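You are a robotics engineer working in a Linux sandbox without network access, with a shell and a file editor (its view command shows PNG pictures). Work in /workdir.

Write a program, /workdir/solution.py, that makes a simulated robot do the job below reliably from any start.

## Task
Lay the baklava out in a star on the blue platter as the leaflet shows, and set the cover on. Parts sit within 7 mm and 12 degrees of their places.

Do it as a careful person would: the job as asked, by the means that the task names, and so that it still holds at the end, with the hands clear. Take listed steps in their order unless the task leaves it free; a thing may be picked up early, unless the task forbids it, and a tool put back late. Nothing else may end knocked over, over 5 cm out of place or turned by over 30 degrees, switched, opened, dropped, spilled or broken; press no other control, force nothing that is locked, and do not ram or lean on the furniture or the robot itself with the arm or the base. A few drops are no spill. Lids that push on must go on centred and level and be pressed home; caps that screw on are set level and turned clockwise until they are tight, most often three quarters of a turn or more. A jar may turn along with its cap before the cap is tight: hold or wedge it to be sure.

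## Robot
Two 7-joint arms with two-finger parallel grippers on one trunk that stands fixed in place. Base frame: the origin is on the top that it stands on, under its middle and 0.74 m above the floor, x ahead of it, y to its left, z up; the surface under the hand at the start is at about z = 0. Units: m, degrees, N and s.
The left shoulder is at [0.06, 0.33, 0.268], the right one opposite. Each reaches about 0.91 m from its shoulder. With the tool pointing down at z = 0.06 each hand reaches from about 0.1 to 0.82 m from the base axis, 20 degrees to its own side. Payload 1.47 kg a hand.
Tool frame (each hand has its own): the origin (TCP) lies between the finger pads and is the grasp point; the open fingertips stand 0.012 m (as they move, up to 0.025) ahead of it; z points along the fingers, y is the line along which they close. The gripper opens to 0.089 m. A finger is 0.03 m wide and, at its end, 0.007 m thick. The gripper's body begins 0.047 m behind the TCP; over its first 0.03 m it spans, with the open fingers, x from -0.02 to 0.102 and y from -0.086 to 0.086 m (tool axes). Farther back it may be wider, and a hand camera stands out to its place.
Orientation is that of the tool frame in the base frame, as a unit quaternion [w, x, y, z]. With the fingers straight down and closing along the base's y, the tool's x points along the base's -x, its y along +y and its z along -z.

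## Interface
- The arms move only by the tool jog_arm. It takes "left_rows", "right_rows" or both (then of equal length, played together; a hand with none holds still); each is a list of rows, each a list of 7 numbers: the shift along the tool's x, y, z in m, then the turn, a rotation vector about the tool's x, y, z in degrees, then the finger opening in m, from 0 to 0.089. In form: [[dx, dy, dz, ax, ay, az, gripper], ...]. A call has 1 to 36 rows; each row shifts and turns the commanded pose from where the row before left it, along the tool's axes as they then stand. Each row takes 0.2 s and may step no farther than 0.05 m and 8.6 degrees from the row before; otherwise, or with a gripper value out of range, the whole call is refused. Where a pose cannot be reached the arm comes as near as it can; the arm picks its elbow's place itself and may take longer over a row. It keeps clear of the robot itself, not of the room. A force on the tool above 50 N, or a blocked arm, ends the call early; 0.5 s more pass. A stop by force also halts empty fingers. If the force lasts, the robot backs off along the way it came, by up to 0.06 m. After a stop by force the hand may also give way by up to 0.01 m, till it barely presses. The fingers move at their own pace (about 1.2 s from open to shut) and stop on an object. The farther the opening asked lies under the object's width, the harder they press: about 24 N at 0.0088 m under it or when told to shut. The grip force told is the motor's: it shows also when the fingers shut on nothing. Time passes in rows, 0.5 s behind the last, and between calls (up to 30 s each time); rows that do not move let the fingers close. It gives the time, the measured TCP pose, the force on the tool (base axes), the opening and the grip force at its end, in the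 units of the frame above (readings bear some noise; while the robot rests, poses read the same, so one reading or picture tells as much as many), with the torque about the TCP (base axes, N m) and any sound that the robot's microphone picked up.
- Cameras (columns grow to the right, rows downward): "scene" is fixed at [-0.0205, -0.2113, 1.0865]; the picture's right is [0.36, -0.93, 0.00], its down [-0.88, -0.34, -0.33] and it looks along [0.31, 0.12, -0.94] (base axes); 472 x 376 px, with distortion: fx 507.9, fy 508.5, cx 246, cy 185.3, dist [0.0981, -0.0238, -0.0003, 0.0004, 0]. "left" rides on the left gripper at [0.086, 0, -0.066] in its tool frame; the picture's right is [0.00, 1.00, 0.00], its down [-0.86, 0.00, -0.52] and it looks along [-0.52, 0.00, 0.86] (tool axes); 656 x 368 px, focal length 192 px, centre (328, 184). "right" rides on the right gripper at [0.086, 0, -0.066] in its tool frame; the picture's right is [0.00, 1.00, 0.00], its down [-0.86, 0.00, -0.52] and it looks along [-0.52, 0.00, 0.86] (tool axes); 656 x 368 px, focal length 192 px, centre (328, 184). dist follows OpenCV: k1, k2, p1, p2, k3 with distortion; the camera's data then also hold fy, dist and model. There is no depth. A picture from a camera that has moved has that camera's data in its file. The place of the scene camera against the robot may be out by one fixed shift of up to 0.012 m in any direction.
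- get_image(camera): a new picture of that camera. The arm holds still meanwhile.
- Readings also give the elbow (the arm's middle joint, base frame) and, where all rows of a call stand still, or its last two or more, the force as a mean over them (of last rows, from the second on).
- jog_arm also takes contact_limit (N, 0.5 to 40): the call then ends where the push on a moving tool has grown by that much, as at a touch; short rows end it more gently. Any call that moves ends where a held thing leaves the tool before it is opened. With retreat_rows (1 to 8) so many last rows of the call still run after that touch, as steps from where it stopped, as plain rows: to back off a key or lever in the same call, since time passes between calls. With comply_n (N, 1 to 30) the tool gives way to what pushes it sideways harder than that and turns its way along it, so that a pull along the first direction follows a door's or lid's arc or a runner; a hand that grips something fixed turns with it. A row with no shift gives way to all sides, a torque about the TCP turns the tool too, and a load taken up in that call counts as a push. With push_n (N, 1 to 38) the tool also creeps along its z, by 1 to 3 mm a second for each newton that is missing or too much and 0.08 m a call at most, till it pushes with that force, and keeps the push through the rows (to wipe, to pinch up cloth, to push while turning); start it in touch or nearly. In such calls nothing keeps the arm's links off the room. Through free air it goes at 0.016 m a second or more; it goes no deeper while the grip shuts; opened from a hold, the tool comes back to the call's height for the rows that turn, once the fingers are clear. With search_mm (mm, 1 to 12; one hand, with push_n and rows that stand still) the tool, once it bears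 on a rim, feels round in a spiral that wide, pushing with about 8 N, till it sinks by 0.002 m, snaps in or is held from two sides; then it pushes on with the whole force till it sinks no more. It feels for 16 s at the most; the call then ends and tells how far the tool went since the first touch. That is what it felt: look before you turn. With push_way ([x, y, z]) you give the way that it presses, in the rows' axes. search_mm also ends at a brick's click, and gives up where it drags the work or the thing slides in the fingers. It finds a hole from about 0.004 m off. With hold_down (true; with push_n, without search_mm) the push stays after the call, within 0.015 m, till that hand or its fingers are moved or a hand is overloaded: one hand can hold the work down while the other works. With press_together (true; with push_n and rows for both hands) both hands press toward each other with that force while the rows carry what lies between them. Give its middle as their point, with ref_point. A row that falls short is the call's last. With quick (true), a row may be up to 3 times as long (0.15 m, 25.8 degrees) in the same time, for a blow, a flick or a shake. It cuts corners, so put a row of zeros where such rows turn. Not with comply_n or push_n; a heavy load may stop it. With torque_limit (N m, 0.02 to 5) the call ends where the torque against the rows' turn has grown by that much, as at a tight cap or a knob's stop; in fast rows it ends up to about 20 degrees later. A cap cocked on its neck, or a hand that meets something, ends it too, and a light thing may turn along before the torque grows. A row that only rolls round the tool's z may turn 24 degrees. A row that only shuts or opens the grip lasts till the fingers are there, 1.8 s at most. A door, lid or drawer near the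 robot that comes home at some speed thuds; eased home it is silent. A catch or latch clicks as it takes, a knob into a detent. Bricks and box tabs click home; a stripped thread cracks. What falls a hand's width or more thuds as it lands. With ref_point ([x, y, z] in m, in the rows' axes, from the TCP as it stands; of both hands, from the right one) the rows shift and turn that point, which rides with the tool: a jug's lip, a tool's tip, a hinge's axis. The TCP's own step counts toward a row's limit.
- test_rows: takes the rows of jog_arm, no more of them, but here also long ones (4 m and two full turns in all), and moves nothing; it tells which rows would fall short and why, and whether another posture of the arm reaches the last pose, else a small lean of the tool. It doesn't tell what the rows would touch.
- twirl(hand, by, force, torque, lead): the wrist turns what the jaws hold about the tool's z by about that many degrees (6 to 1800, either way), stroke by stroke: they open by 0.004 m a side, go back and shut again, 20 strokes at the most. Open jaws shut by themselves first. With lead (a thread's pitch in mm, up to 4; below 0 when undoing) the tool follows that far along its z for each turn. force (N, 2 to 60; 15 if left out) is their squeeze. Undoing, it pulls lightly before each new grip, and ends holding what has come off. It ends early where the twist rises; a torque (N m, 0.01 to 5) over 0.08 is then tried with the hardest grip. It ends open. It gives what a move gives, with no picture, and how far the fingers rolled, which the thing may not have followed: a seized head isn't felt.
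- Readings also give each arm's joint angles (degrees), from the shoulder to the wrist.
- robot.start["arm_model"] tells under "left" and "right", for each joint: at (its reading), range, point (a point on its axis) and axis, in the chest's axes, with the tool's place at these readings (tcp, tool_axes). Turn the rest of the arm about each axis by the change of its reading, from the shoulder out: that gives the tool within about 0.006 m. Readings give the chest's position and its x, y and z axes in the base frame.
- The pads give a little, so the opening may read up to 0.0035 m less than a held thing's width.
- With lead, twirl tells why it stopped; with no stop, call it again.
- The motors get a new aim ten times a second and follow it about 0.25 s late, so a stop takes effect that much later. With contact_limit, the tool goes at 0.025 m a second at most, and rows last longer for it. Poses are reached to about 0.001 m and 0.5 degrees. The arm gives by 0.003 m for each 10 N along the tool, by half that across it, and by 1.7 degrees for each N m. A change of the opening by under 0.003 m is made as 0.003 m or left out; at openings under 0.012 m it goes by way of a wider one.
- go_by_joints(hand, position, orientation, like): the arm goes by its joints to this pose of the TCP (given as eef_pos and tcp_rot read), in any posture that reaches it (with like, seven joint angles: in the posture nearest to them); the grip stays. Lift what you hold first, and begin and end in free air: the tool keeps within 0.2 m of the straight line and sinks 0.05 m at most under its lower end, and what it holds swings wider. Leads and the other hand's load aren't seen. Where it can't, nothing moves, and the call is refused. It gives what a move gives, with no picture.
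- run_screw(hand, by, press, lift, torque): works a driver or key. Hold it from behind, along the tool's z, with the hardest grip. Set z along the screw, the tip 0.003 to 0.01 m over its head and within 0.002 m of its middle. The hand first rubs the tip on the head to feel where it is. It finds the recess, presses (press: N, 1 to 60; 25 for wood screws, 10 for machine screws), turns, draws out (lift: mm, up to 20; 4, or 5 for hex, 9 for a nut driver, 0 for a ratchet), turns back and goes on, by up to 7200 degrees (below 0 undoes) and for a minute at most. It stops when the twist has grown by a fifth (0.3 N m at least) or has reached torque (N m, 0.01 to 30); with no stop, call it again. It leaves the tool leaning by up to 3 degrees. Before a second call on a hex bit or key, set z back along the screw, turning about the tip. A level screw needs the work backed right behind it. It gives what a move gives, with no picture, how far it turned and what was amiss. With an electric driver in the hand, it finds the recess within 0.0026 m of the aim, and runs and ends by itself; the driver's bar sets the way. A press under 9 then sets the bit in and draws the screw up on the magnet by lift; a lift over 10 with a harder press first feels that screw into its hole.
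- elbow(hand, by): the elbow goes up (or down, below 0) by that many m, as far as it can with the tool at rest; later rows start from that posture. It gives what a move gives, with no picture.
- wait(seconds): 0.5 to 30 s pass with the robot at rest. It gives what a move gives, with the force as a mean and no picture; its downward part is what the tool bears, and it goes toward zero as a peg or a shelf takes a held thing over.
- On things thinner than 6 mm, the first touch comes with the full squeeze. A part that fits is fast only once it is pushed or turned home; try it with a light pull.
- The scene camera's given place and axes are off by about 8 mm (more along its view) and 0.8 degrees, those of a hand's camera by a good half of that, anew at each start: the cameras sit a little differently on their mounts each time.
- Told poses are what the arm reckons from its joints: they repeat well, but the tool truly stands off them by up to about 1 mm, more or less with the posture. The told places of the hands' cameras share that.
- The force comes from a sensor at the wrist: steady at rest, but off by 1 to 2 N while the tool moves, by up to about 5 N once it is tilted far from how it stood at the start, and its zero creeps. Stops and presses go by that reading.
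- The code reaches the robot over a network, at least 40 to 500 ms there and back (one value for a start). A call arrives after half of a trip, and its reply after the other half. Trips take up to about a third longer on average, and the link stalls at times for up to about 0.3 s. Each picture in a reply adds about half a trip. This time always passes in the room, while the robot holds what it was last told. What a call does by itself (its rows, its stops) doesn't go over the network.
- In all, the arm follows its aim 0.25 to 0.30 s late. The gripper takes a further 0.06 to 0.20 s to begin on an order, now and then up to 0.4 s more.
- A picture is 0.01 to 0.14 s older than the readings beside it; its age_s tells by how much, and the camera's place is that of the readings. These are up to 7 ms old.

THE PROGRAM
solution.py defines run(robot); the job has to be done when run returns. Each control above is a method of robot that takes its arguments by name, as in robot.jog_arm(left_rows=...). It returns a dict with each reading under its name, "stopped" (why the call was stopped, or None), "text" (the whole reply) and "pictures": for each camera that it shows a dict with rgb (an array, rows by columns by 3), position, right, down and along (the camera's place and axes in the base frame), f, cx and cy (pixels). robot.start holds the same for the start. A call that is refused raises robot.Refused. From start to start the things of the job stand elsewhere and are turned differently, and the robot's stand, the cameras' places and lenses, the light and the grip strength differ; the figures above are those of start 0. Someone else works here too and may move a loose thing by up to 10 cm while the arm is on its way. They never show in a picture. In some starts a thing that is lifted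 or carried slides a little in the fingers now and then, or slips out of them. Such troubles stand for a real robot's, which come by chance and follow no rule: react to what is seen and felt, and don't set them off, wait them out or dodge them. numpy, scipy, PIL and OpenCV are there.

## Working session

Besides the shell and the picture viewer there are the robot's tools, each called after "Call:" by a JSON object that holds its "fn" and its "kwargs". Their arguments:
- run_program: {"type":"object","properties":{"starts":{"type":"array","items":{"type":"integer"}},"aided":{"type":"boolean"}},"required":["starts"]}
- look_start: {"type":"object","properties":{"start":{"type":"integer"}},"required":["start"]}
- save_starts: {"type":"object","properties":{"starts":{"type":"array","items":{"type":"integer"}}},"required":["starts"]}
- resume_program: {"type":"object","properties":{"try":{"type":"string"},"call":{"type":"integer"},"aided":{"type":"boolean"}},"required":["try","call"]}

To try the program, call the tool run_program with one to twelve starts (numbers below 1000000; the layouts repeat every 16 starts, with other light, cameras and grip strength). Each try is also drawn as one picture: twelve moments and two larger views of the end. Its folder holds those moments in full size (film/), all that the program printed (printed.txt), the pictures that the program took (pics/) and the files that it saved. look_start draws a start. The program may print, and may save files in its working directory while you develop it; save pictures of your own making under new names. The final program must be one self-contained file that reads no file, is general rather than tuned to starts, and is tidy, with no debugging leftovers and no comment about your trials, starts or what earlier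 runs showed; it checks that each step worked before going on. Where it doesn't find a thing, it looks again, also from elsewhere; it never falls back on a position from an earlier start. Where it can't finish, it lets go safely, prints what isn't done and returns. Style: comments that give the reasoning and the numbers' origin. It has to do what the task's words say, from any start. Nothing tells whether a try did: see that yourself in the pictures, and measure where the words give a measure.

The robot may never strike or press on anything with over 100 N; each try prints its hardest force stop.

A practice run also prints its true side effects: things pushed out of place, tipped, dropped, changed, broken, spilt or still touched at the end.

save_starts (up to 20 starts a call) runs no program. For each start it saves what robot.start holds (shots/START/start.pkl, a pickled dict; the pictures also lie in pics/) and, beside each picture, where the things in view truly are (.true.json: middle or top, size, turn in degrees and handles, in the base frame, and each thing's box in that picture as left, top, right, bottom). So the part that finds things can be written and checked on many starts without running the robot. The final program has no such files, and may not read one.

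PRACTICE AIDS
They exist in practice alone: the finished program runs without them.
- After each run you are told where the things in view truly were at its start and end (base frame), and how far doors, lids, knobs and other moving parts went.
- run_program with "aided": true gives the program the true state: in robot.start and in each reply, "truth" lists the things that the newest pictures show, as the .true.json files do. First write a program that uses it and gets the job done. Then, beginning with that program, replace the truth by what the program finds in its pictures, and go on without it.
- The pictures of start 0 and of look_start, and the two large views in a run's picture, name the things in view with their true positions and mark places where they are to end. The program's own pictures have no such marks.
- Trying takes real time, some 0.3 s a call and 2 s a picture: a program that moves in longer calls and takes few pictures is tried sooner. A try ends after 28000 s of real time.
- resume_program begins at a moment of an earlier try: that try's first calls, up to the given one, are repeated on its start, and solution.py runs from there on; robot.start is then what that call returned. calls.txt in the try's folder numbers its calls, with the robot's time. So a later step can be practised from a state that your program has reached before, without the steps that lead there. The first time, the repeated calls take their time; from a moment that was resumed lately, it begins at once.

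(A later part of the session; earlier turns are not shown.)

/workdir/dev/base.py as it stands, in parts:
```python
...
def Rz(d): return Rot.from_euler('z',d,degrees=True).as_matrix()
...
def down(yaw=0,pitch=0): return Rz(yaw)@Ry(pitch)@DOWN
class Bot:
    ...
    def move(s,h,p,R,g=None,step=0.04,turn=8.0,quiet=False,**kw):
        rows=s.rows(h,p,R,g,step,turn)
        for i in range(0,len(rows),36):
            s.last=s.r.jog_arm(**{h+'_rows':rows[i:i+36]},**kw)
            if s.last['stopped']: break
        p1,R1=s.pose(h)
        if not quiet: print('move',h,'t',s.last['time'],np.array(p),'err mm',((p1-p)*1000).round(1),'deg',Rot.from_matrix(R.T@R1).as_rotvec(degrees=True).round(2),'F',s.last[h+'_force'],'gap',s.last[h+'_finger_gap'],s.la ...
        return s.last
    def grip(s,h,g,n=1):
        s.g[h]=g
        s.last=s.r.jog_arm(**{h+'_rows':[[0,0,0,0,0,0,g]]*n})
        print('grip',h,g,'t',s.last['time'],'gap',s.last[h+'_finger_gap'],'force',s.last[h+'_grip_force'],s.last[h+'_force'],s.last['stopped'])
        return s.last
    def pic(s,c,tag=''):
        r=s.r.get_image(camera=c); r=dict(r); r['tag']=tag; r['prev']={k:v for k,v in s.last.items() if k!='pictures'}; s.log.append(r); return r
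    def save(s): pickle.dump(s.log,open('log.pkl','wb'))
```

```bash
cd /workdir; ls -R runs/003_start0 | head -80; head -c 9000 runs/003_start0/printed.txt; cat runs/003_start0/calls.txt | cut -c1-200 | head
```

```text
runs/003_start0:
calls.txt
film
film.png
log.pkl
pics
printed.txt
solution.py

runs/003_start0/film:
00_0s.png
01_0s.png
02_6s.png
03_6s.png
04_12s.png
05_12s.png
06_17s.png
07_17s.png
08_23s.png
09_23s.png
10_27s.png
11_27s.png

runs/003_start0/pics:
000_left.json
000_left.png
000_right.json
000_right.png
000_scene.json
000_scene.png
003_right.json
003_right.png
006_right.json
006_right.png
008_right.json
008_right.png
010_right.json
010_right.png
013_right.json
013_right.png
015_right.json
015_right.png
017_right.json
017_right.png
020_right.json
020_right.png
022_right.json
022_right.png
024_right.json
024_right.png
027_right.json
027_right.png
029_right.json
029_right.png
031_right.json
031_right.png
/workdir/runs/003_start0 ['.link', 'solution.py', 'printed.txt', 'pics']
[{'name': 'six-sided platter', 'centre': [0.302, -0.154, 0.009], 'size': [0.274, 0.237, 0.018], 'yaw': -93.0, 'tilt': 0, 'foot_top_z': [0.0, 0.018]}, {'name': 'pistachio baklava', 'centre': [0.182, 0.23, 0.017], 'size': [0.066, 0.039, 0.026], 'yaw': -51.0, 'tilt': 0, 'foot_top_z': [0.004, 0.03]}, {'name': 'pistachio baklava', 'centre': [0.195, 0.152, 0.017], 'size': [0.066, 0.039, 0.026], 'yaw': -51.0, 'tilt': 0, 'foot_top_z': [0.004, 0.03]}, {'name': 'pistachio baklava', 'centre': [0.207, 0.074, 0.017], 'size': [0.066, 0.039, 0.026], 'yaw': -51.0, 'tilt': 0, 'foot_top_z': [0.004, 0.03]}, {'name': 'pistachio baklava', 'centre': [0.249, 0.241, 0.017], 'size': [0.066, 0.039, 0.026], 'yaw': -51.0, 'tilt': 0, 'foot_top_z': [0.004, 0.03]}, {'name': 'pistachio baklava', 'centre': [0.262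, 0.163, 0.017], 'size': [0.066, 0.039, 0.026], 'yaw': -51.0, 'tilt': 0, 'foot_top_z': [0.004, 0.03]}, {'name': 'pistachio baklava', 'centre': [0.275, 0.085, 0.017], 'size': [0.066, 0.039, 0.026], 'yaw': -51.0, 'tilt': 0, 'foot_top_z': [0.004, 0.03]}, {'name': 'walnut baklava', 'centre': [0.316, 0.252, 0.017], 'size': [0.066, 0.039, 0.026], 'yaw': -51.0, 'tilt': 0, 'foot_top_z': [0.004, 0.03]}, {'name': 'chocolate baklava', 'centre': [0.384, 0.263, 0.017], 'size': [0.066, 0.039, 0.026], 'yaw': -51.0, 'tilt': 0, 'foot_top_z': [0.004, 0.03]}, {'name': 'walnut baklava', 'centre': [0.329, 0.174, 0.017], 'size': [0.066, 0.039, 0.026], 'yaw': -51.0, 'tilt': 0, 'foot_top_z': [0.004, 0.03]}, {'name': 'chocolate baklava', 'centre': [0.396, 0.185, 0.017], 'size': [0.066, 0.039, 0.026], 'yaw': -51.0, 'tilt': 0, 'foot_top_z': [0.004, 0.03]}, {'name': 'walnut baklava', 'centre': [0.342, 0.096, 0.017], 'size': [0.066, 0.039, 0.026], 'yaw': -51.0, 'tilt': 0, 'foot_top_z': [0.004, 0.03]}, {'name': 'chocolate baklava', 'centre': [0.409, 0.107, 0.017], 'size': [0.066, 0.039, 0.026], 'yaw': -51.0, 'tilt': 0, 'foot_top_z': [0.004, 0.03]}, {'name': 'platter cover', 'centre': [0.245, -0.49, 0.042], 'size': [0.25, 0.216, 0.083], 'yaw': 2.0, 'tilt': 0, 'foot_top_z': [0.0, 0.083]}, {'name': 'leaflet', 'centre': [0.593, -0.096, 0.133], 'size': [0.42, 0.193, 0.265], 'yaw': -87.0, 'tilt': 0, 'foot_top_z': [0.0, 0.265]}, {'name': 'tea tin', 'centre': [0.59, 0.295, 0.058], 'size': [0.082, 0.082, 0.115], 'yaw': -79.0, 'tilt': 0, 'foot_top_z': [0.0, 0.115]}]
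[-0.8817 -0.0462  0.4695]
move left t 2.5 [0.35 0.35 0.3 ] err mm [-0.7 -0.2 -0.1] deg [ 0.   -0.11  0.  ] F [0.2, -0.5, 0.2] gap 0.0888 0.0 [28.8, -41.9, -23.5, 137.4, -15.6, 82.3, -167.0] None []
time: 2.5
left_eef_pos: [0.3493, 0.3498, 0.2999]
left_tcp_rot: [0.001, 0.0, 1.0, 0.0]
left_force: [0.2, -0.5, 0.2]
left_wrist_torque: [0.09, 0.03, 0.0]
left_finger_gap: 0.0888
left_grip_force: 0.0
left_joint angles: [28.8, -41.9, -23.5, 137.4, -15.6, 82.3, -167.0]
left_elbow: [-0.0699, 0.425, 0.5179]
right_eef_pos: [0.4362, -0.1545, 0.26]
right_tcp_rot: [0.0, 0.001, 1.0, -0.001]
right_force: [0.1, -0.1, 0.1]
right_wrist_torque: [0.02, 0.01, 0.0]
right_finger_gap: 0.0888
right_grip_force: 0.1
right_joint angles: [83.3, -19.8, -51.9, 123.4, -16.5, 69.9, -141.0]
right_elbow: [0.093, -0.403, 0.5548]
left joints allow a turn about the tool's z of: [80.0, -360.0]
chest position: [0.0, 0.0001, 0.2682]
chest axes: [[1.0, 0.0, 0.0], [0.0, 1.0, 0.0], [0.0, 0.0, 1.0]] dict_keys(['stopped', 'text', 'time', 'left_eef_pos', 'left_tcp_rot', 'left_force', 'left_wrist_torque', 'left_finger_gap', 'left_grip_force', 'left_joint angles', 'left_elbow', 'right_eef_pos', 'right_tcp_rot', 'right_force', 'right_wrist_torque', 'right_finger_gap', 'right_grip_force', 'right_joint angles', 'right_elbow', "left joints allow a turn about the tool's z of", 'chest position', 'chest axes', 'truth', 'pictures'])
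move right t 4.0 [ 0.38 -0.15  0.26] err mm [-0.6  0.5 -0.2] deg [-0.18 -0.22  0.19] F [0.3, -0.1, -0.3] gap 0.0888 0.1 [65.9, -44.7, -24.7, 154.1, -49.0, 52.4, -112.8] None []
taken dict_keys(['stopped', 'text', 'taken', 'truth', 'pictures', 'tag', 'prev'])
move right t 6.3 [ 0.4805 -0.1019  0.2234] err mm [ 0.3 -0.7 -0.3] deg [ 0.22  0.15 -0.03] F [0.3, -0.3, 0.0] gap 0.0888 0.0 [71.6, -15.6, -38.6, 139.4, -47.4, 33.8, -115.3] None []
move right t 8.9 [ 0.5149 -0.2503  0.1244] err mm [0.6 0.2 0.4] deg [-0.11  0.26  0.06] F [0.0, 0.6, 0.1] gap 0.0888 0.0 [59.9, -2.6, -57.2, 149.5, -52.6, 2.0, -128.8] None []
move right t 10.9 [ 0.5351 -0.2492  0.1484] err mm [-0.2  0.1 -0.3] deg [-0.15  0.05 -0.34] F [-0.2, -0.4, -0.8] gap 0.0888 0.0 [50.3, -1.3, -42.8, 138.8, -153.9, 8.7, -24.0] None []
move right t 12.1 [ 0.5433 -0.2388  0.1572] err mm [-0.1  0.3  1.3] deg [-0.08 -0.18  0.07] F [0.1, 0.3, -0.4] gap 0.0888 0.1 [51.3, -2.7, -41.5, 140.7, -154.0, 15.4, -22.6] None []
move right t 13.3 [ 0.5467 -0.2586  0.1616] err mm [-0.2 -0.7 -1.7] deg [-0.08 -0.18  0.07] F [0.3, -0.2, -0.5] gap 0.0888 0.0 [50.4, -2.8, -43.2, 140.0, -160.9, 13.9, -17.7] None []
move right t 15.4 [ 0.5386 -0.1489  0.1572] err mm [ 0.5  0.7 -0. ] deg [ 0.28 -0.02  0.01] F [0.4, 0.2, -0.1] gap 0.0888 0.1 [55.0, 1.5, -33.0, 138.5, -129.3, 19.9, -37.0] None []
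move right t 17.1 [ 0.5334 -0.0491  0.1572] err mm [-0.2  0.1  0.6] deg [ 0.28 -0.02  0.01] F [0.0, 0.0, -0.4] gap 0.0888 0.1 [60.5, 8.6, -25.8, 131.6, -108.4, 24.9, -46.9] None []
move right t 18.9 [0.5281 0.0508 0.1572] err mm [-0.2 -0.9 -0.5] deg [ 0.07 -0.02 -0.14] F [0.2, 0.2, 0.3] gap 0.0888 0.0 [64.0, 18.0, -19.4, 120.1, -91.8, 29.5, -55.5] None []
move right t 20.9 [0.5709 0.053  0.259 ] err mm [ 0.1 -0.1 -0.2] deg [-0.34  0.32  0.08] F [0.2, 0.3, -0.4] gap 0.0888 0.0 [59.0, 12.5, -18.0, 112.9, -73.9, 28.8, -80.3] None []
move right t 22.7 [ 0.5761 -0.0468  0.259 ] err mm [-0.3  0.3  0.2] deg [-0.29  0.07  0.18] F [0.1, 0.1, -0.1] gap 0.0888 0.0 [53.2, 2.2, -22.4, 124.9, -86.0, 21.6, -76.7] None []
move right t 24.7 [ 0.5814 -0.1467  0.259 ] err mm [ 0.2 -0.5  1.2] deg [ 0.02 -0.18 -0.24] F [0.1, 0.5, -0.3] gap 0.0888 0.1 [45.5, -4.9, -28.0, 131.7, -98.6, 13.4, -74.9] None []
move right t 26.4 [ 0.5866 -0.2465  0.259 ] err mm [-1.1  0.  -0.1] deg [ 0.33 -0.07 -0.14] F [0.3, 0.1, -0.2] gap 0.0888 0.0 [44.9, -8.4, -42.0, 132.7, -115.7, 4.1, -68.8] None []
1 2.5 s jog_arm
2 4.0 s jog_arm
3 4.1 s get_image
4 6.3 s jog_arm
5 6.5 s get_image
6 8.9 s jog_arm
7 9.1 s get_image
8 10.9 s jog_arm
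9 11.1 s get_image
10 12.1 s jog_arm
```

View /workdir/runs/003_start0/film.png

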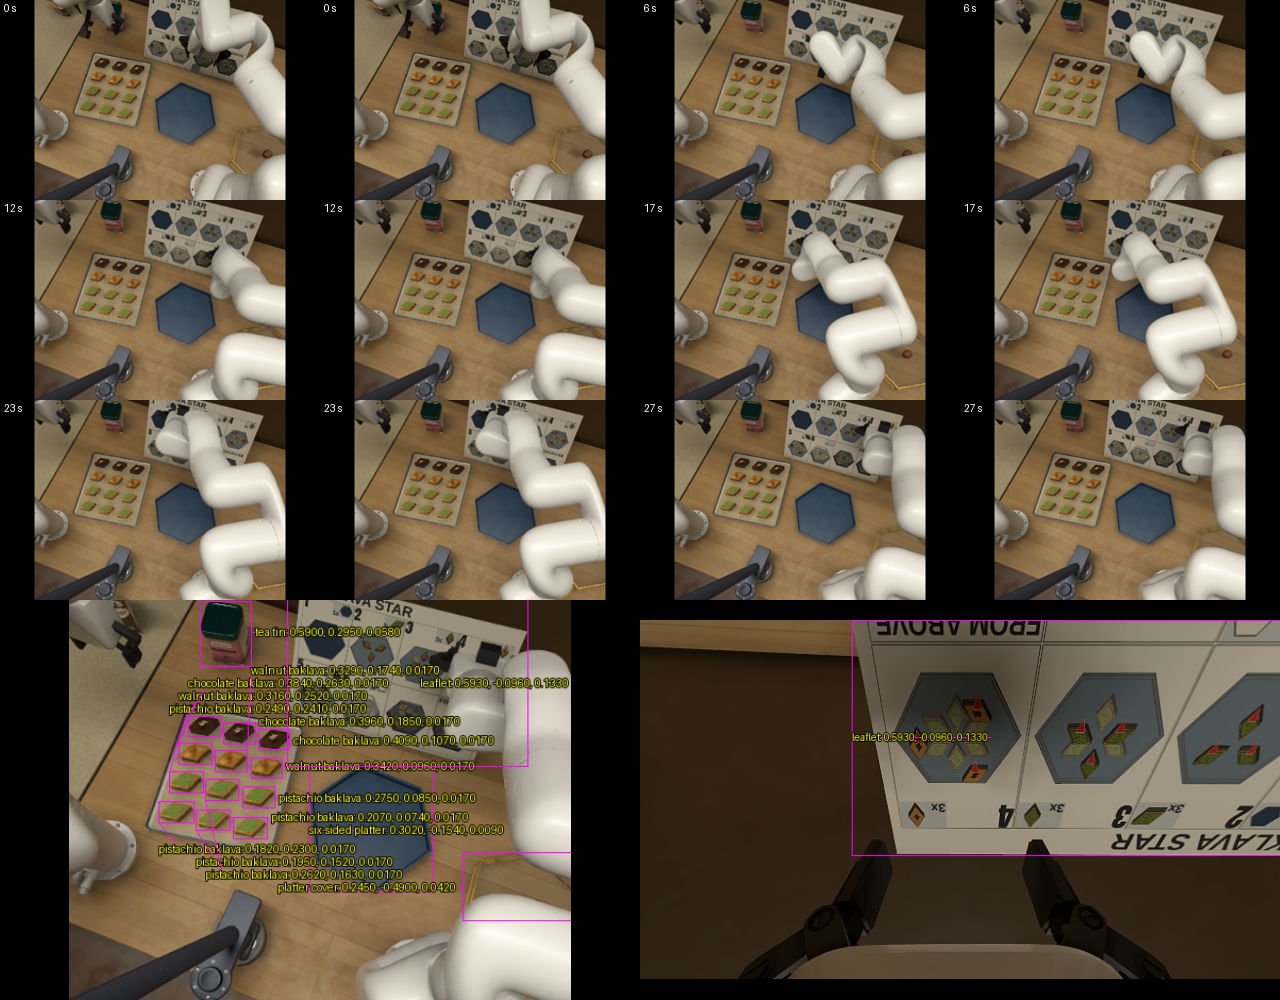

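```bash
cd /workdir; cat > dev/leaf.py <<'EOF'
import sys; sys.path.insert(0,'dev')
from base import *
log=pickle.load(open('runs/003_start0/log.pkl','rb'))
yaw=3.0; tilt=62.0
L=Rz(yaw); foot=np.array([0.593,-0.096,0])+L@np.array([-0.0965,0,0])
up=L@np.array([np.cos(np.radians(tilt)),0,np.sin(np.radians(tilt))]); rt=L@np.array([0,-1,0]); n=np.cross(rt,up)
def rect(c,u0,v0,w,h,s):
    u,v=np.meshgrid(u0+np.arange(-w/2,w/2)*s,v0-np.arange(-h/2,h/2)*s)
    P=foot+u[...,None]*rt+v[...,None]*up-c['position']
    z=P@c['along']
    return cv2.remap(c['rgb'],(c['cx']+c['f']*(P@c['right'])/z).astype('f4'),(c['cy']+c['f']*(P@c['down'])/z).astype('f4'),cv2.INTER_CUBIC)
def br(i): return np.clip(i*(235/np.percentile(i,95)),0,255).astype('u1')
if __name__=='__main__':
  C=[l['pictures']['right'] for l in log]
  top=[br(rect(C[9+i],-0.15+0.1*i,0.19,480,600,0.00025)) for i in range(4)]
  bot=[br(rect(C[k],-0.15+0.1*i,0.065,480,600,0.00025)) for i,k in enumerate([8,7,6,5])]
  cv2.imwrite('tmp/a.png',np.vstack([np.hstack(top),np.hstack(bot)])[...,::-1])
  cv2.imwrite('tmp/b.png',np.hstack([br(rect(C[k],0.15,0.055,1000,1000,0.0001)) for k in (4,5)])[...,::-1])
EOF
python3 dev/leaf.py
```

```text
(no output)
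```

View /workdir/tmp/a.png

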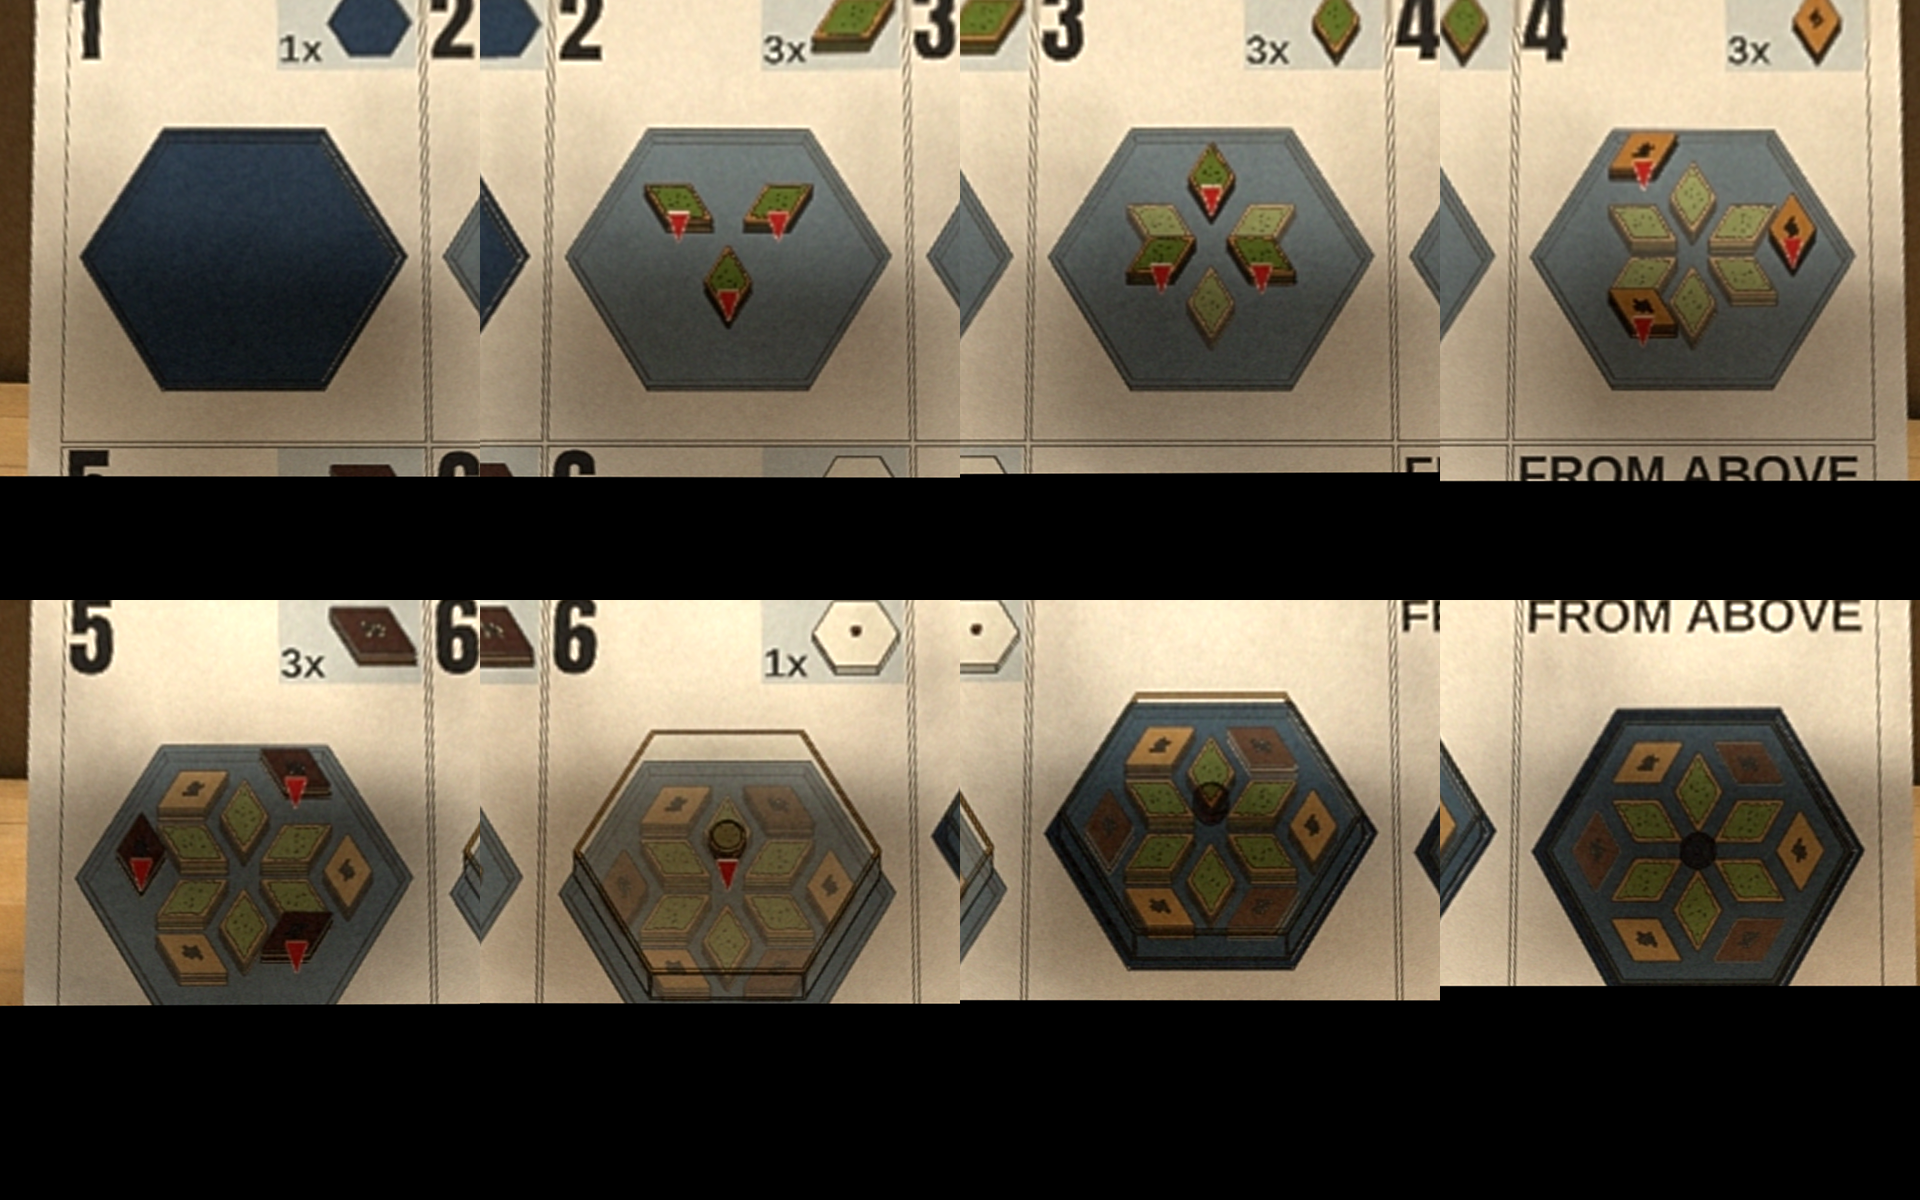

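View /workdir/tmp/b.png

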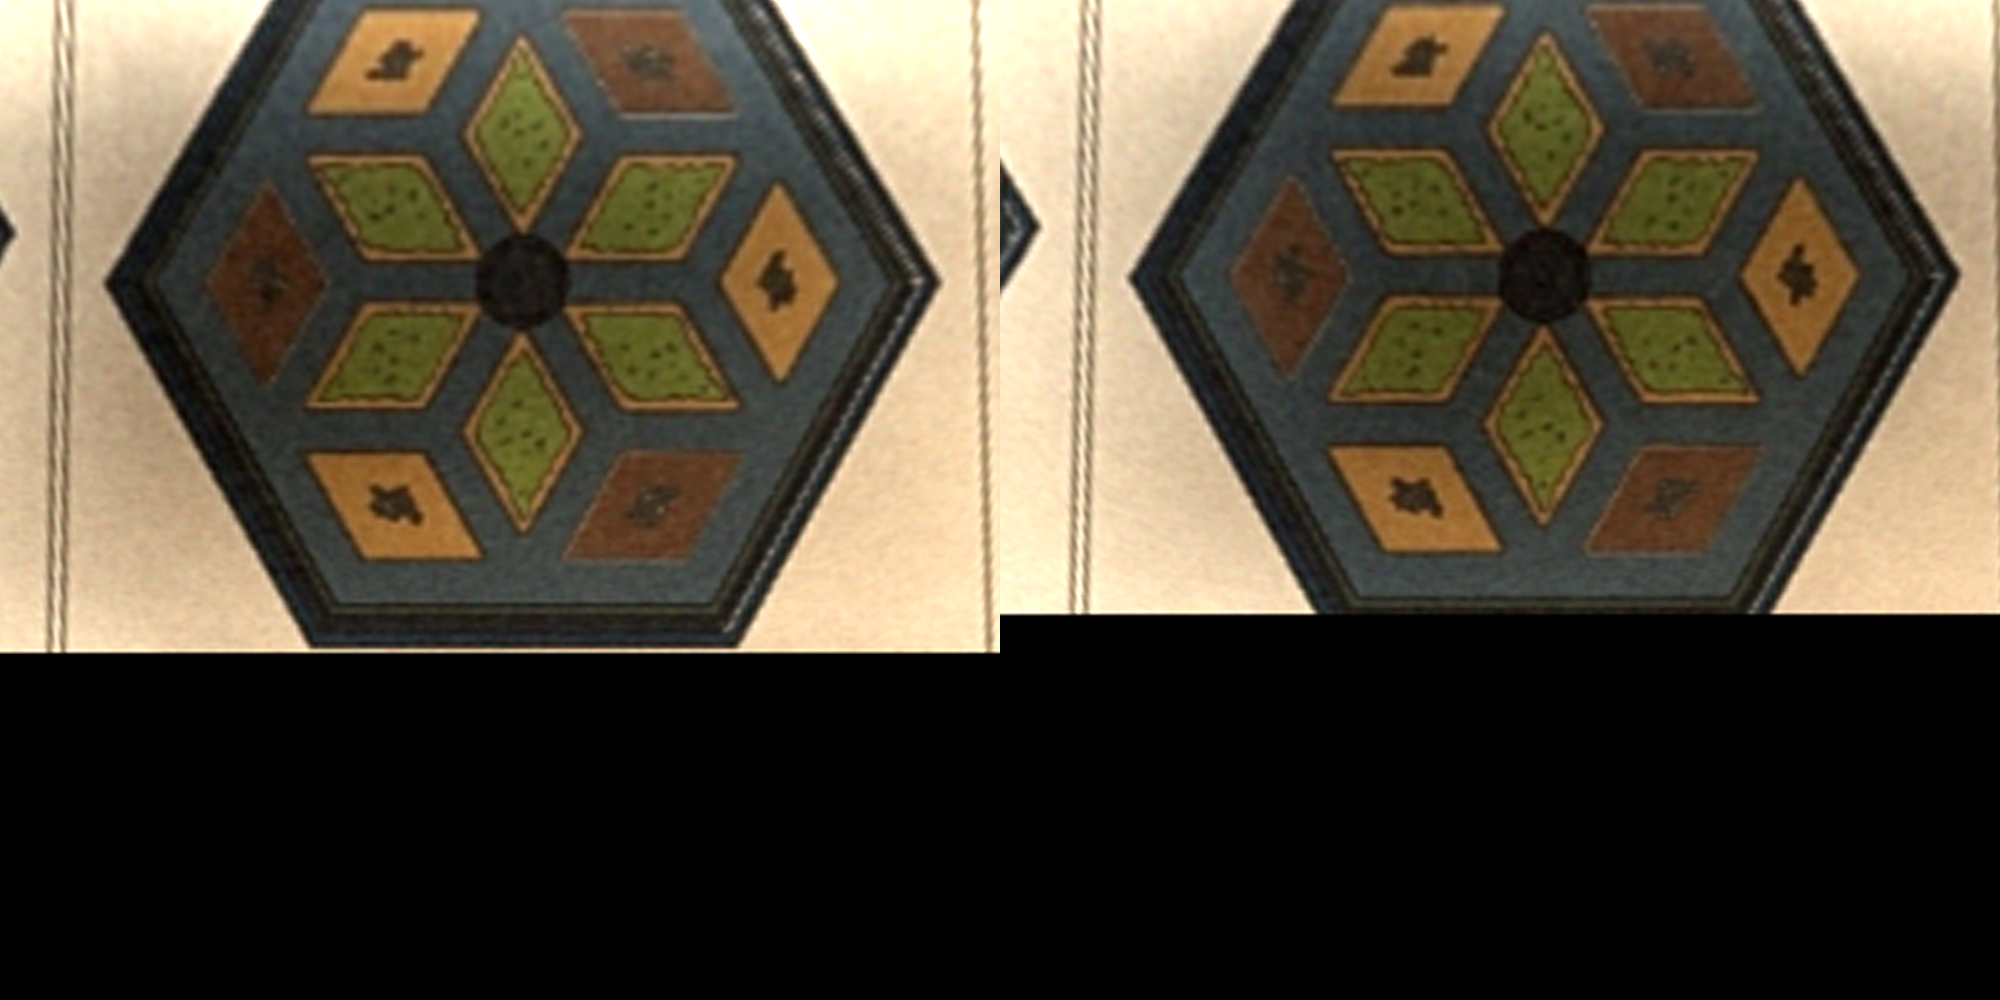

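```bash
cd /workdir; cat > dev/e2.py <<'EOF'
def run(robot):
    b=Bot(robot)
    T=robot.start['truth']
    P=[t for t in T if t['name']=='pistachio baklava']
    h='left'
    b.move('right',[0.33,-0.5,0.26],down()); b.pic('right')
    b.move(h,[0.30,0.17,0.22],down(90,25)); b.pic(h)
    b.move(h,[0.30,0.15,0.16],down(90)); b.pic(h)
    t=P[5]; c=np.array(t['centre']); yaw=t['yaw']+150
    b.move(h,[c[0],c[1],0.11],down(yaw),g=0.05); b.pic(h)
    b.move(h,[c[0],c[1],0.065],down(yaw)); b.pic(h)
    b.move(h,[c[0],c[1],0.034],down(yaw),step=0.01); b.pic(h)
    for g in [0.034,0.040,0.033,0.040,0.0325,0.040,0.032,0.040,0.0315]:
        b.grip(h,g); b.grip(h,g,3)
    b.pic(h)
    b.move(h,[c[0],c[1],0.07],down(yaw),step=0.01); r=b.pic(h); print([t for t in r['truth'] if t['centre'][2]>0.03 and 'bak' in t['name']])
    a=-93+30; q=np.array([0.302,-0.154])+0.049*np.array([np.cos(np.radians(a)),np.sin(np.radians(a))]); yaw=a+150
    b.move(h,[q[0],q[1],0.07],down(yaw),step=0.02); r=b.pic(h); print([t for t in r['truth'] if t['centre'][2]>0.03 and 'bak' in t['name']])
    b.move(h,[q[0],q[1],0.044],down(yaw),step=0.01); r=b.pic(h)
    for z in [0.041,0.039,0.037,0.036,0.035]:
        r=b.move(h,[q[0],q[1],z],down(yaw),step=0.01); r=b.grip(h,b.g[h],3); print([t for t in r['truth'] if t['centre'][1]<0 and 'bak' in t['name']])
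    b.grip(h,0.039); print(b.last['text'])
    b.move(h,[q[0],q[1],0.07],down(yaw),step=0.01); r=b.pic(h);print([t for t in r['truth'] if t['centre'][1]<0 and 'bak' in t['name']])
    b.move(h,[q[0],q[1],0.14],down(yaw)); r=b.pic(h)
    b.move(h,[0.3,0.2,0.2],down(yaw))
    h='right'
    b.move(h,[0.245,-0.49,0.18],down(30)); b.pic(h)
    b.move(h,[0.245,-0.49,0.12],down(30)); b.pic(h)
    b.move(h,[0.245,-0.49,0.085],down(30)); b.pic(h)
    b.move(h,[0.245,-0.49,0.25],down(30))
    b.move('left',[0.30,-0.2,0.15],down(-30))
    b.move('left',[0.27,-0.38,0.16],down(-100,-60)); b.pic('left')
    b.save()
EOF
cat dev/base.py dev/e2.py > solution.py
```

```text
(no output)
```

Call:
{"fn": "run_program", "kwargs": {"starts": [0], "aided": true}}

```text
start 0: the program ran to its end; ended at 77 s after 63 calls; force stops 0; side effects: none; picture: runs/004_start0/film.png
truly, at the start (base frame, m): six-sided platter middle [0.302, -0.154, 0.009], turned -93.0 degrees; pistachio baklava middle [0.182, 0.23, 0.017], turned -51.0 degrees; pistachio baklava middle [0.195, 0.152, 0.017], turned -51.0 degrees; pistachio baklava middle [0.207, 0.074, 0.017], turned -51.0 degrees; pistachio baklava middle [0.249, 0.241, 0.017], turned -51.0 degrees; pistachio baklava middle [0.262, 0.163, 0.017], turned -51.0 degrees; pistachio baklava middle [0.275, 0.085, 0.017], turned -51.0 degrees; walnut baklava middle [0.316, 0.252, 0.017], turned -51.0 degrees; chocolate baklava middle [0.384, 0.263, 0.017], turned -51.0 degrees; walnut baklava middle [0.329, 0.174, 0.017], turned -51.0 degrees; chocolate baklava middle [0.396, 0.185, 0.017], turned -51.0 degrees; walnut baklava middle [0.342, 0.096, 0.017], turned -51.0 degrees; chocolate baklava middle [0.409, 0.107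, 0.017], turned -51.0 degrees; platter cover middle [0.245, -0.49, 0.042], turned 2.0 degrees; leaflet middle [0.593, -0.096, 0.133], turned -87.0 degrees; tea tin middle [0.59, 0.295, 0.058], turned -79.0 degrees
truly, at the end (base frame, m): six-sided platter middle [0.302, -0.154, 0.009], turned -93.0 degrees; pistachio baklava middle [0.182, 0.23, 0.017], turned -51.0 degrees; pistachio baklava middle [0.195, 0.152, 0.017], turned -51.0 degrees; pistachio baklava middle [0.207, 0.074, 0.017], turned -51.0 degrees; pistachio baklava middle [0.249, 0.241, 0.017], turned -51.0 degrees; pistachio baklava middle [0.262, 0.163, 0.017], turned -51.0 degrees; pistachio baklava middle [0.323, -0.197, 0.02], turned -63.0 degrees; walnut baklava middle [0.316, 0.252, 0.017], turned -51.0 degrees; chocolate baklava middle [0.384, 0.263, 0.017], turned -51.0 degrees; walnut baklava middle [0.329, 0.174, 0.017], turned -51.0 degrees; chocolate baklava middle [0.396, 0.185, 0.017], turned -51.0 degrees; walnut baklava middle [0.342, 0.096, 0.017], turned -51.0 degrees; chocolate baklava middle [0.409, 0.107, 0.017], turned -51.0 degrees; platter cover middle [0.245, -0.49, 0.042], turned 2.0 degrees; bag of almonds middle [0.593, -0.626, 0.095], turned -102.0 degrees; leaflet middle [0.593, -0.096, 0.133], turned -87.0 degrees
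0.0]
left_force: [0.1, -0.3, 0.1]
left_mean force: [0.19, -0.21, 0.43]
left_wrist_torque: [0.05, 0.01, 0.0]
left_finger_gap: 0.0392
left_grip_force: 0.1
left_joint angles: [41.5, 40.4, 26.1, 97.4, -23.2, 47.7, -14.7]
left_elbow: [0.2139, 0.163, 0.461]
right_eef_pos: [0.331, -0.4995, 0.2603]
right_tcp_rot: [0.0, 0.001, 1.0, -0.001]
right_force: [0.1, -0.2, 0.0]
right_mean force: [0.08, -0.15, -0.05]
right_wrist_torque: [0.01, 0.02, 0.0]
right_finger_gap: 0.0888
right_grip_force: 0.0
right_joint angles: [45.0, -63.2, -51.2, 136.0, -44.3, 93.7, -167.8]
right_elbow: [-0.0859, -0.5331, 0.43]
left joints allow a turn about the tool's z of: [180.0, -230.0]
chest position: [0.0, 0.0001, 0.2682]
chest axes: [[1.0, 0.0, 0.0], [0.0, 1.0, 0.0], [0.0, 0.0, 1.0]]
move left t 58.8 [ 0.3242 -0.1977  0.07  ] err mm [ 1.   1.  -1.5] deg [ 0.01  0.32 -0.25] F [0.1, -0.2, 0.2] gap 0.0392 0.1 [39.9, 36.8, 27.8, 97.6, -21.0, 50.5, -16.3] None []
[{'name': 'pistachio baklava', 'centre': [0.323, -0.197, 0.02], 'size': [0.066, 0.039, 0.026], 'yaw': -63.0, 'tilt': 0, 'foot_top_z': [0.007, 0.033]}]
move left t 60.1 [ 0.3242 -0.1977  0.14  ] err mm [-0.3  0.3 -1.3] deg [-0.24  0.09  0.24] F [-0.1, 0.1, -0.2] gap 0.0392 0.0 [38.6, 31.1, 30.4, 94.2, -17.4, 59.5, -18.9] None []
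move left t 63.3 [0.3 0.2 0.2] err mm [-1.1 -0.3  0.2] deg [ 0.    0.16 -0.25] F [0.0, -0.1, 0.5] gap 0.0392 0.1 [17.4, -40.1, 10.0, 155.4, 7.3, 64.4, -70.9] None []
move right t 65.6 [ 0.245 -0.49   0.18 ] err mm [ 5.1 -0.5  6.5] deg [-0.06  0.22  2.34] F [0.3, 0.2, -0.1] gap 0.0888 0.1 [61.2, -115.6, -46.3, 150.7, -62.9, 133.1, -175.3] None []
move right t 66.8 [ 0.245 -0.49   0.12 ] err mm [ 5.1  0.1 65.4] deg [-0.14  0.08  2.34] F [0.2, 0.2, 0.1] gap 0.0888 0.1 [61.1, -115.8, -46.5, 150.9, -63.0, 133.1, -175.2] None []
move right t 68.0 [ 0.245 -0.49   0.085] err mm [ 6.   0.6 98.3] deg [-0.14  0.08  2.34] F [0.1, 0.1, 0.2] gap 0.0888 0.0 [61.0, -116.0, -46.9, 151.1, -63.4, 133.1, -175.3] None []
move right t 69.4 [ 0.245 -0.49   0.25 ] err mm [0.6 0.3 0.3] deg [0.19 0.17 0.09] F [0.1, 0.2, 0.0] gap 0.0888 0.0 [65.0, -104.8, -37.7, 142.5, -52.8, 132.0, -175.0] None []
move left t 73.2 [ 0.3  -0.2   0.15] err mm [-0.5  0.2  1.5] deg [-0.14 -0.08  0.38] F [-0.2, -0.1, -0.5] gap 0.0392 0.1 [43.3, 27.8, 27.1, 95.9, -14.4, 59.8, -135.5] None []
move left t 76.5 [ 0.27 -0.38  0.16] err mm [ 0.9  0.5 -0.1] deg [-0.33 -0.2   0.22] F [0.0, 0.0, 0.4] gap 0.0392 0.1 [21.4, 66.0, 57.5, 92.7, -68.6, -0.9, -175.4] None []
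```

```bash
cd /workdir; head -55 runs/004_start0/printed.txt | cut -c1-200; cat > dev/mont.py <<'EOF'
import sys,glob,cv2,numpy as np
d=sys.argv[1]; a=int(sys.argv[2]); n=int(sys.argv[3]); cols=int(sys.argv[4]) if len(sys.argv)>4 else 3
fs=[f for f in sorted(glob.glob(d+'/pics/*.png')) if '/000_' not in f][a:a+n]
ims=[]
for f in fs:
    i=cv2.resize(cv2.imread(f),(656,368)); cv2.putText(i,f.split('/')[-1],(5,360),0,0.5,(0,255,255)); ims.append(i)
while len(ims)%cols: ims.append(ims[0]*0)
cv2.imwrite('tmp/a.png',np.vstack([np.hstack(ims[i:i+cols]) for i in range(0,len(ims),cols)]))
EOF
python3 dev/mont.py runs/004_start0 0 18
```

```text
move right t 3.5 [ 0.33 -0.5   0.26] err mm [1.1 0.5 0.3] deg [0.11 0.   0.11] F [0.3, 0.0, -0.2] gap 0.0888 0.0 [45.0, -63.2, -51.2, 135.9, -44.3, 93.7, -167.8] None []
move left t 6.9 [0.3  0.17 0.22] err mm [0.  0.1 0.4] deg [ 0.04  0.   -0.16] F [0.3, -0.3, 0.2] gap 0.0888 0.1 [23.9, -45.9, -6.1, 160.1, 22.5, 59.1, -81.1] None []
move left t 8.9 [0.3  0.15 0.16] err mm [-0.3 -0.6 -0.6] deg [0.08 0.24 0.16] F [0.1, 0.1, 0.4] gap 0.0888 0.1 [21.7, -30.2, 15.1, 156.0, 9.6, 53.5, -61.0] None []
move left t 10.6 [0.275 0.085 0.11 ] err mm [-0.2  0.1 -0.2] deg [-0.21 -0.42 -0.24] F [0.1, -0.1, 0.1] gap 0.05 0.1 [23.2, -18.2, 26.5, 155.0, 11.9, 42.5, -41.1] None []
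move left t 12.0 [0.275 0.085 0.065] err mm [0.6 0.3 0.3] deg [-0.1   0.24  0.24] F [0.3, -0.2, 0.4] gap 0.05 0.1 [22.0, -9.9, 28.1, 157.7, 9.3, 31.3, -39.6] None []
move left t 13.7 [0.275 0.085 0.034] err mm [ 0.1 -0.2  0.9] deg [ 0.16  0.01 -0.24] F [0.2, 0.0, 0.3] gap 0.05 0.1 [20.1, -2.8, 29.4, 158.5, 2.9, 23.9, -34.0] None []
grip left 0.034 t 15.3 gap 0.0344 force 0.7 [0.2, 0.2, 0.3] None
grip left 0.034 t 16.6 gap 0.0344 force 0.8 [0.3, 0.0, 0.3] None
grip left 0.04 t 17.8 gap 0.0405 force 0.0 [0.3, -0.1, 0.3] None
grip left 0.04 t 19.1 gap 0.0405 force 0.0 [0.2, 0.0, 0.3] None
grip left 0.033 t 20.2 gap 0.034 force 1.9 [0.3, 0.1, 0.2] None
grip left 0.033 t 22.0 gap 0.034 force 2.6 [0.2, 0.0, 0.2] None
grip left 0.04 t 23.1 gap 0.0396 force 0.0 [0.2, 0.0, 0.2] None
grip left 0.04 t 24.4 gap 0.0396 force 0.1 [0.3, -0.1, 0.2] None
grip left 0.0325 t 25.6 gap 0.034 force 2.2 [0.0, 0.0, 0.3] None
grip left 0.0325 t 26.9 gap 0.034 force 2.4 [0.2, 0.0, 0.6] None
grip left 0.04 t 28.0 gap 0.0396 force 0.1 [0.3, -0.1, 0.0] None
grip left 0.04 t 29.3 gap 0.0396 force 0.0 [0.3, 0.1, 0.1] None
grip left 0.032 t 30.4 gap 0.0336 force 3.8 [0.2, 0.2, 0.4] None
grip left 0.032 t 31.7 gap 0.0336 force 3.9 [0.2, 0.2, 0.4] None
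grip left 0.04 t 32.8 gap 0.0405 force 0.2 [0.3, 0.2, 0.2] None
grip left 0.04 t 34.1 gap 0.0405 force 0.1 [0.2, 0.2, 0.1] None
grip left 0.0315 t 35.5 gap 0.0336 force 4.3 [0.2, 0.1, 0.5] None
grip left 0.0315 t 36.8 gap 0.0336 force 4.7 [0.2, -0.1, 0.5] None
move left t 38.6 [0.275 0.085 0.07 ] err mm [-0.3 -0.1  0.3] deg [-0.07 -0.09  0.24] F [0.3, -0.1, 0.0] gap 0.0336 4.2 [22.3, -10.9, 28.0, 157.3, 9.6, 32.8, -39.5] None []
[{'name': 'pistachio baklava', 'centre': [0.274, 0.085, 0.052], 'size': [0.066, 0.039, 0.026], 'yaw': -51.0, 'tilt': 0, 'foot_top_z': [0.039, 0.066]}]
move left t 42.5 [ 0.3242 -0.1977  0.07  ] err mm [ 1.5  0.4 -0.4] deg [ 0.41  0.07 -0.32] F [-0.1, -0.2, 0.0] gap 0.0336 4.0 [40.2, 36.8, 27.7, 97.3, -21.4, 50.9, -15.9] None []
[{'name': 'pistachio baklava', 'centre': [0.325, -0.197, 0.052], 'size': [0.066, 0.039, 0.026], 'yaw': -63.0, 'tilt': 0, 'foot_top_z': [0.038, 0.065]}]
move left t 44.1 [ 0.3242 -0.1977  0.044 ] err mm [-0.8  0.5  0.7] deg [-0.32  0.01  0.24] F [-0.2, -0.2, 0.6] gap 0.0336 4.5 [40.7, 39.5, 26.9, 97.4, -22.3, 48.7, -15.9] None []
move left t 45.3 [ 0.3242 -0.1977  0.041 ] err mm [ 0.7 -0.2 -0.5] deg [-0.33 -0.15  0.24] F [-0.1, 0.3, 0.1] gap 0.0336 4.5 [40.8, 40.0, 26.7, 97.1, -22.5, 48.5, -15.9] None []
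grip left 0.0315 t 46.6 gap 0.0336 force 4.8 [-0.2, 0.3, 0.2] None
[{'name': 'pistachio baklava', 'centre': [0.325, -0.197, 0.023], 'size': [0.066, 0.039, 0.026], 'yaw': -63.0, 'tilt': 1, 'foot_top_z': [0.01, 0.036]}]
move left t 47.5 [ 0.3242 -0.1977  0.039 ] err mm [-0.2 -0.3 -0.5] deg [ 0.41  0.23 -0.25] F [-0.1, 0.2, -0.3] gap 0.0336 4.7 [41.2, 39.8, 26.3, 97.9, -23.0, 47.4, -14.7] None []
grip left 0.0315 t 48.8 gap 0.0336 force 4.7 [0.0, 0.2, -0.2] None
[{'name': 'pistachio baklava', 'centre': [0.324, -0.198, 0.021], 'size': [0.066, 0.039, 0.026], 'yaw': -63.0, 'tilt': 0, 'foot_top_z': [0.008, 0.034]}]
move left t 49.8 [ 0.3242 -0.1977  0.037 ] err mm [0.5 0.7 1. ] deg [-0.32  0.01  0.08] F [0.4, 0.2, 1.2] gap 0.0336 4.3 [40.8, 40.1, 26.6, 97.5, -22.6, 47.9, -15.8] None []
grip left 0.0315 t 51.1 gap 0.0336 force 4.4 [1.0, -0.3, 2.1] None
[{'name': 'pistachio baklava', 'centre': [0.324, -0.197, 0.02], 'size': [0.066, 0.039, 0.026], 'yaw': -63.0, 'tilt': 0, 'foot_top_z': [0.007, 0.033]}]
move left t 52.0 [ 0.3242 -0.1977  0.036 ] err mm [-0.   0.2  1.6] deg [-0.25 -0.07  0.24] F [0.5, 0.8, 4.1] gap 0.0336 4.4 [40.9, 40.2, 26.6, 97.4, -22.7, 47.9, -15.7] None []
grip left 0.0315 t 53.3 gap 0.0336 force 4.7 [0.4, 0.7, 3.9] None
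[{'name': 'pistachio baklava', 'centre': [0.324, -0.197, 0.02], 'size': [0.066, 0.039, 0.026], 'yaw': -63.0, 'tilt': 0, 'foot_top_z': [0.007, 0.033]}]
move left t 54.2 [ 0.3242 -0.1977  0.035 ] err mm [-0.4 -0.6  0.3] deg [ 0.32 -0.17 -0.25] F [0.2, -0.1, 4.1] gap 0.0336 4.1 [41.5, 40.4, 26.1, 97.4, -23.2, 47.7, -14.7] None []
grip left 0.0315 t 55.5 gap 0.0336 force 4.9 [0.2, -0.2, 4.1] None
[{'name': 'pistachio baklava', 'centre': [0.324, -0.197, 0.02], 'size': [0.066, 0.039, 0.026], 'yaw': -63.0, 'tilt': 0, 'foot_top_z': [0.007, 0.033]}]
grip left 0.039 t 57.2 gap 0.0392 force 0.1 [0.1, -0.3, 0.1] None
time: 57.2
left_eef_pos: [0.3235, -0.1981, 0.0352]
left_tcp_rot: [0.004, -0.69, 0.724, 0.0]
left_force: [0.1, -0.3, 0.1]
left_mean force: [0.19, -0.21, 0.43]
left_wrist_torque: [0.05, 0.01, 0.0]
left_finger_gap: 0.0392
left_grip_force: 0.1
left_joint angles: [41.5, 40.4, 26.1, 97.4, -23.2, 47.7, -14.7]
left_elbow: [0.2139, 0.163, 0.461]
```

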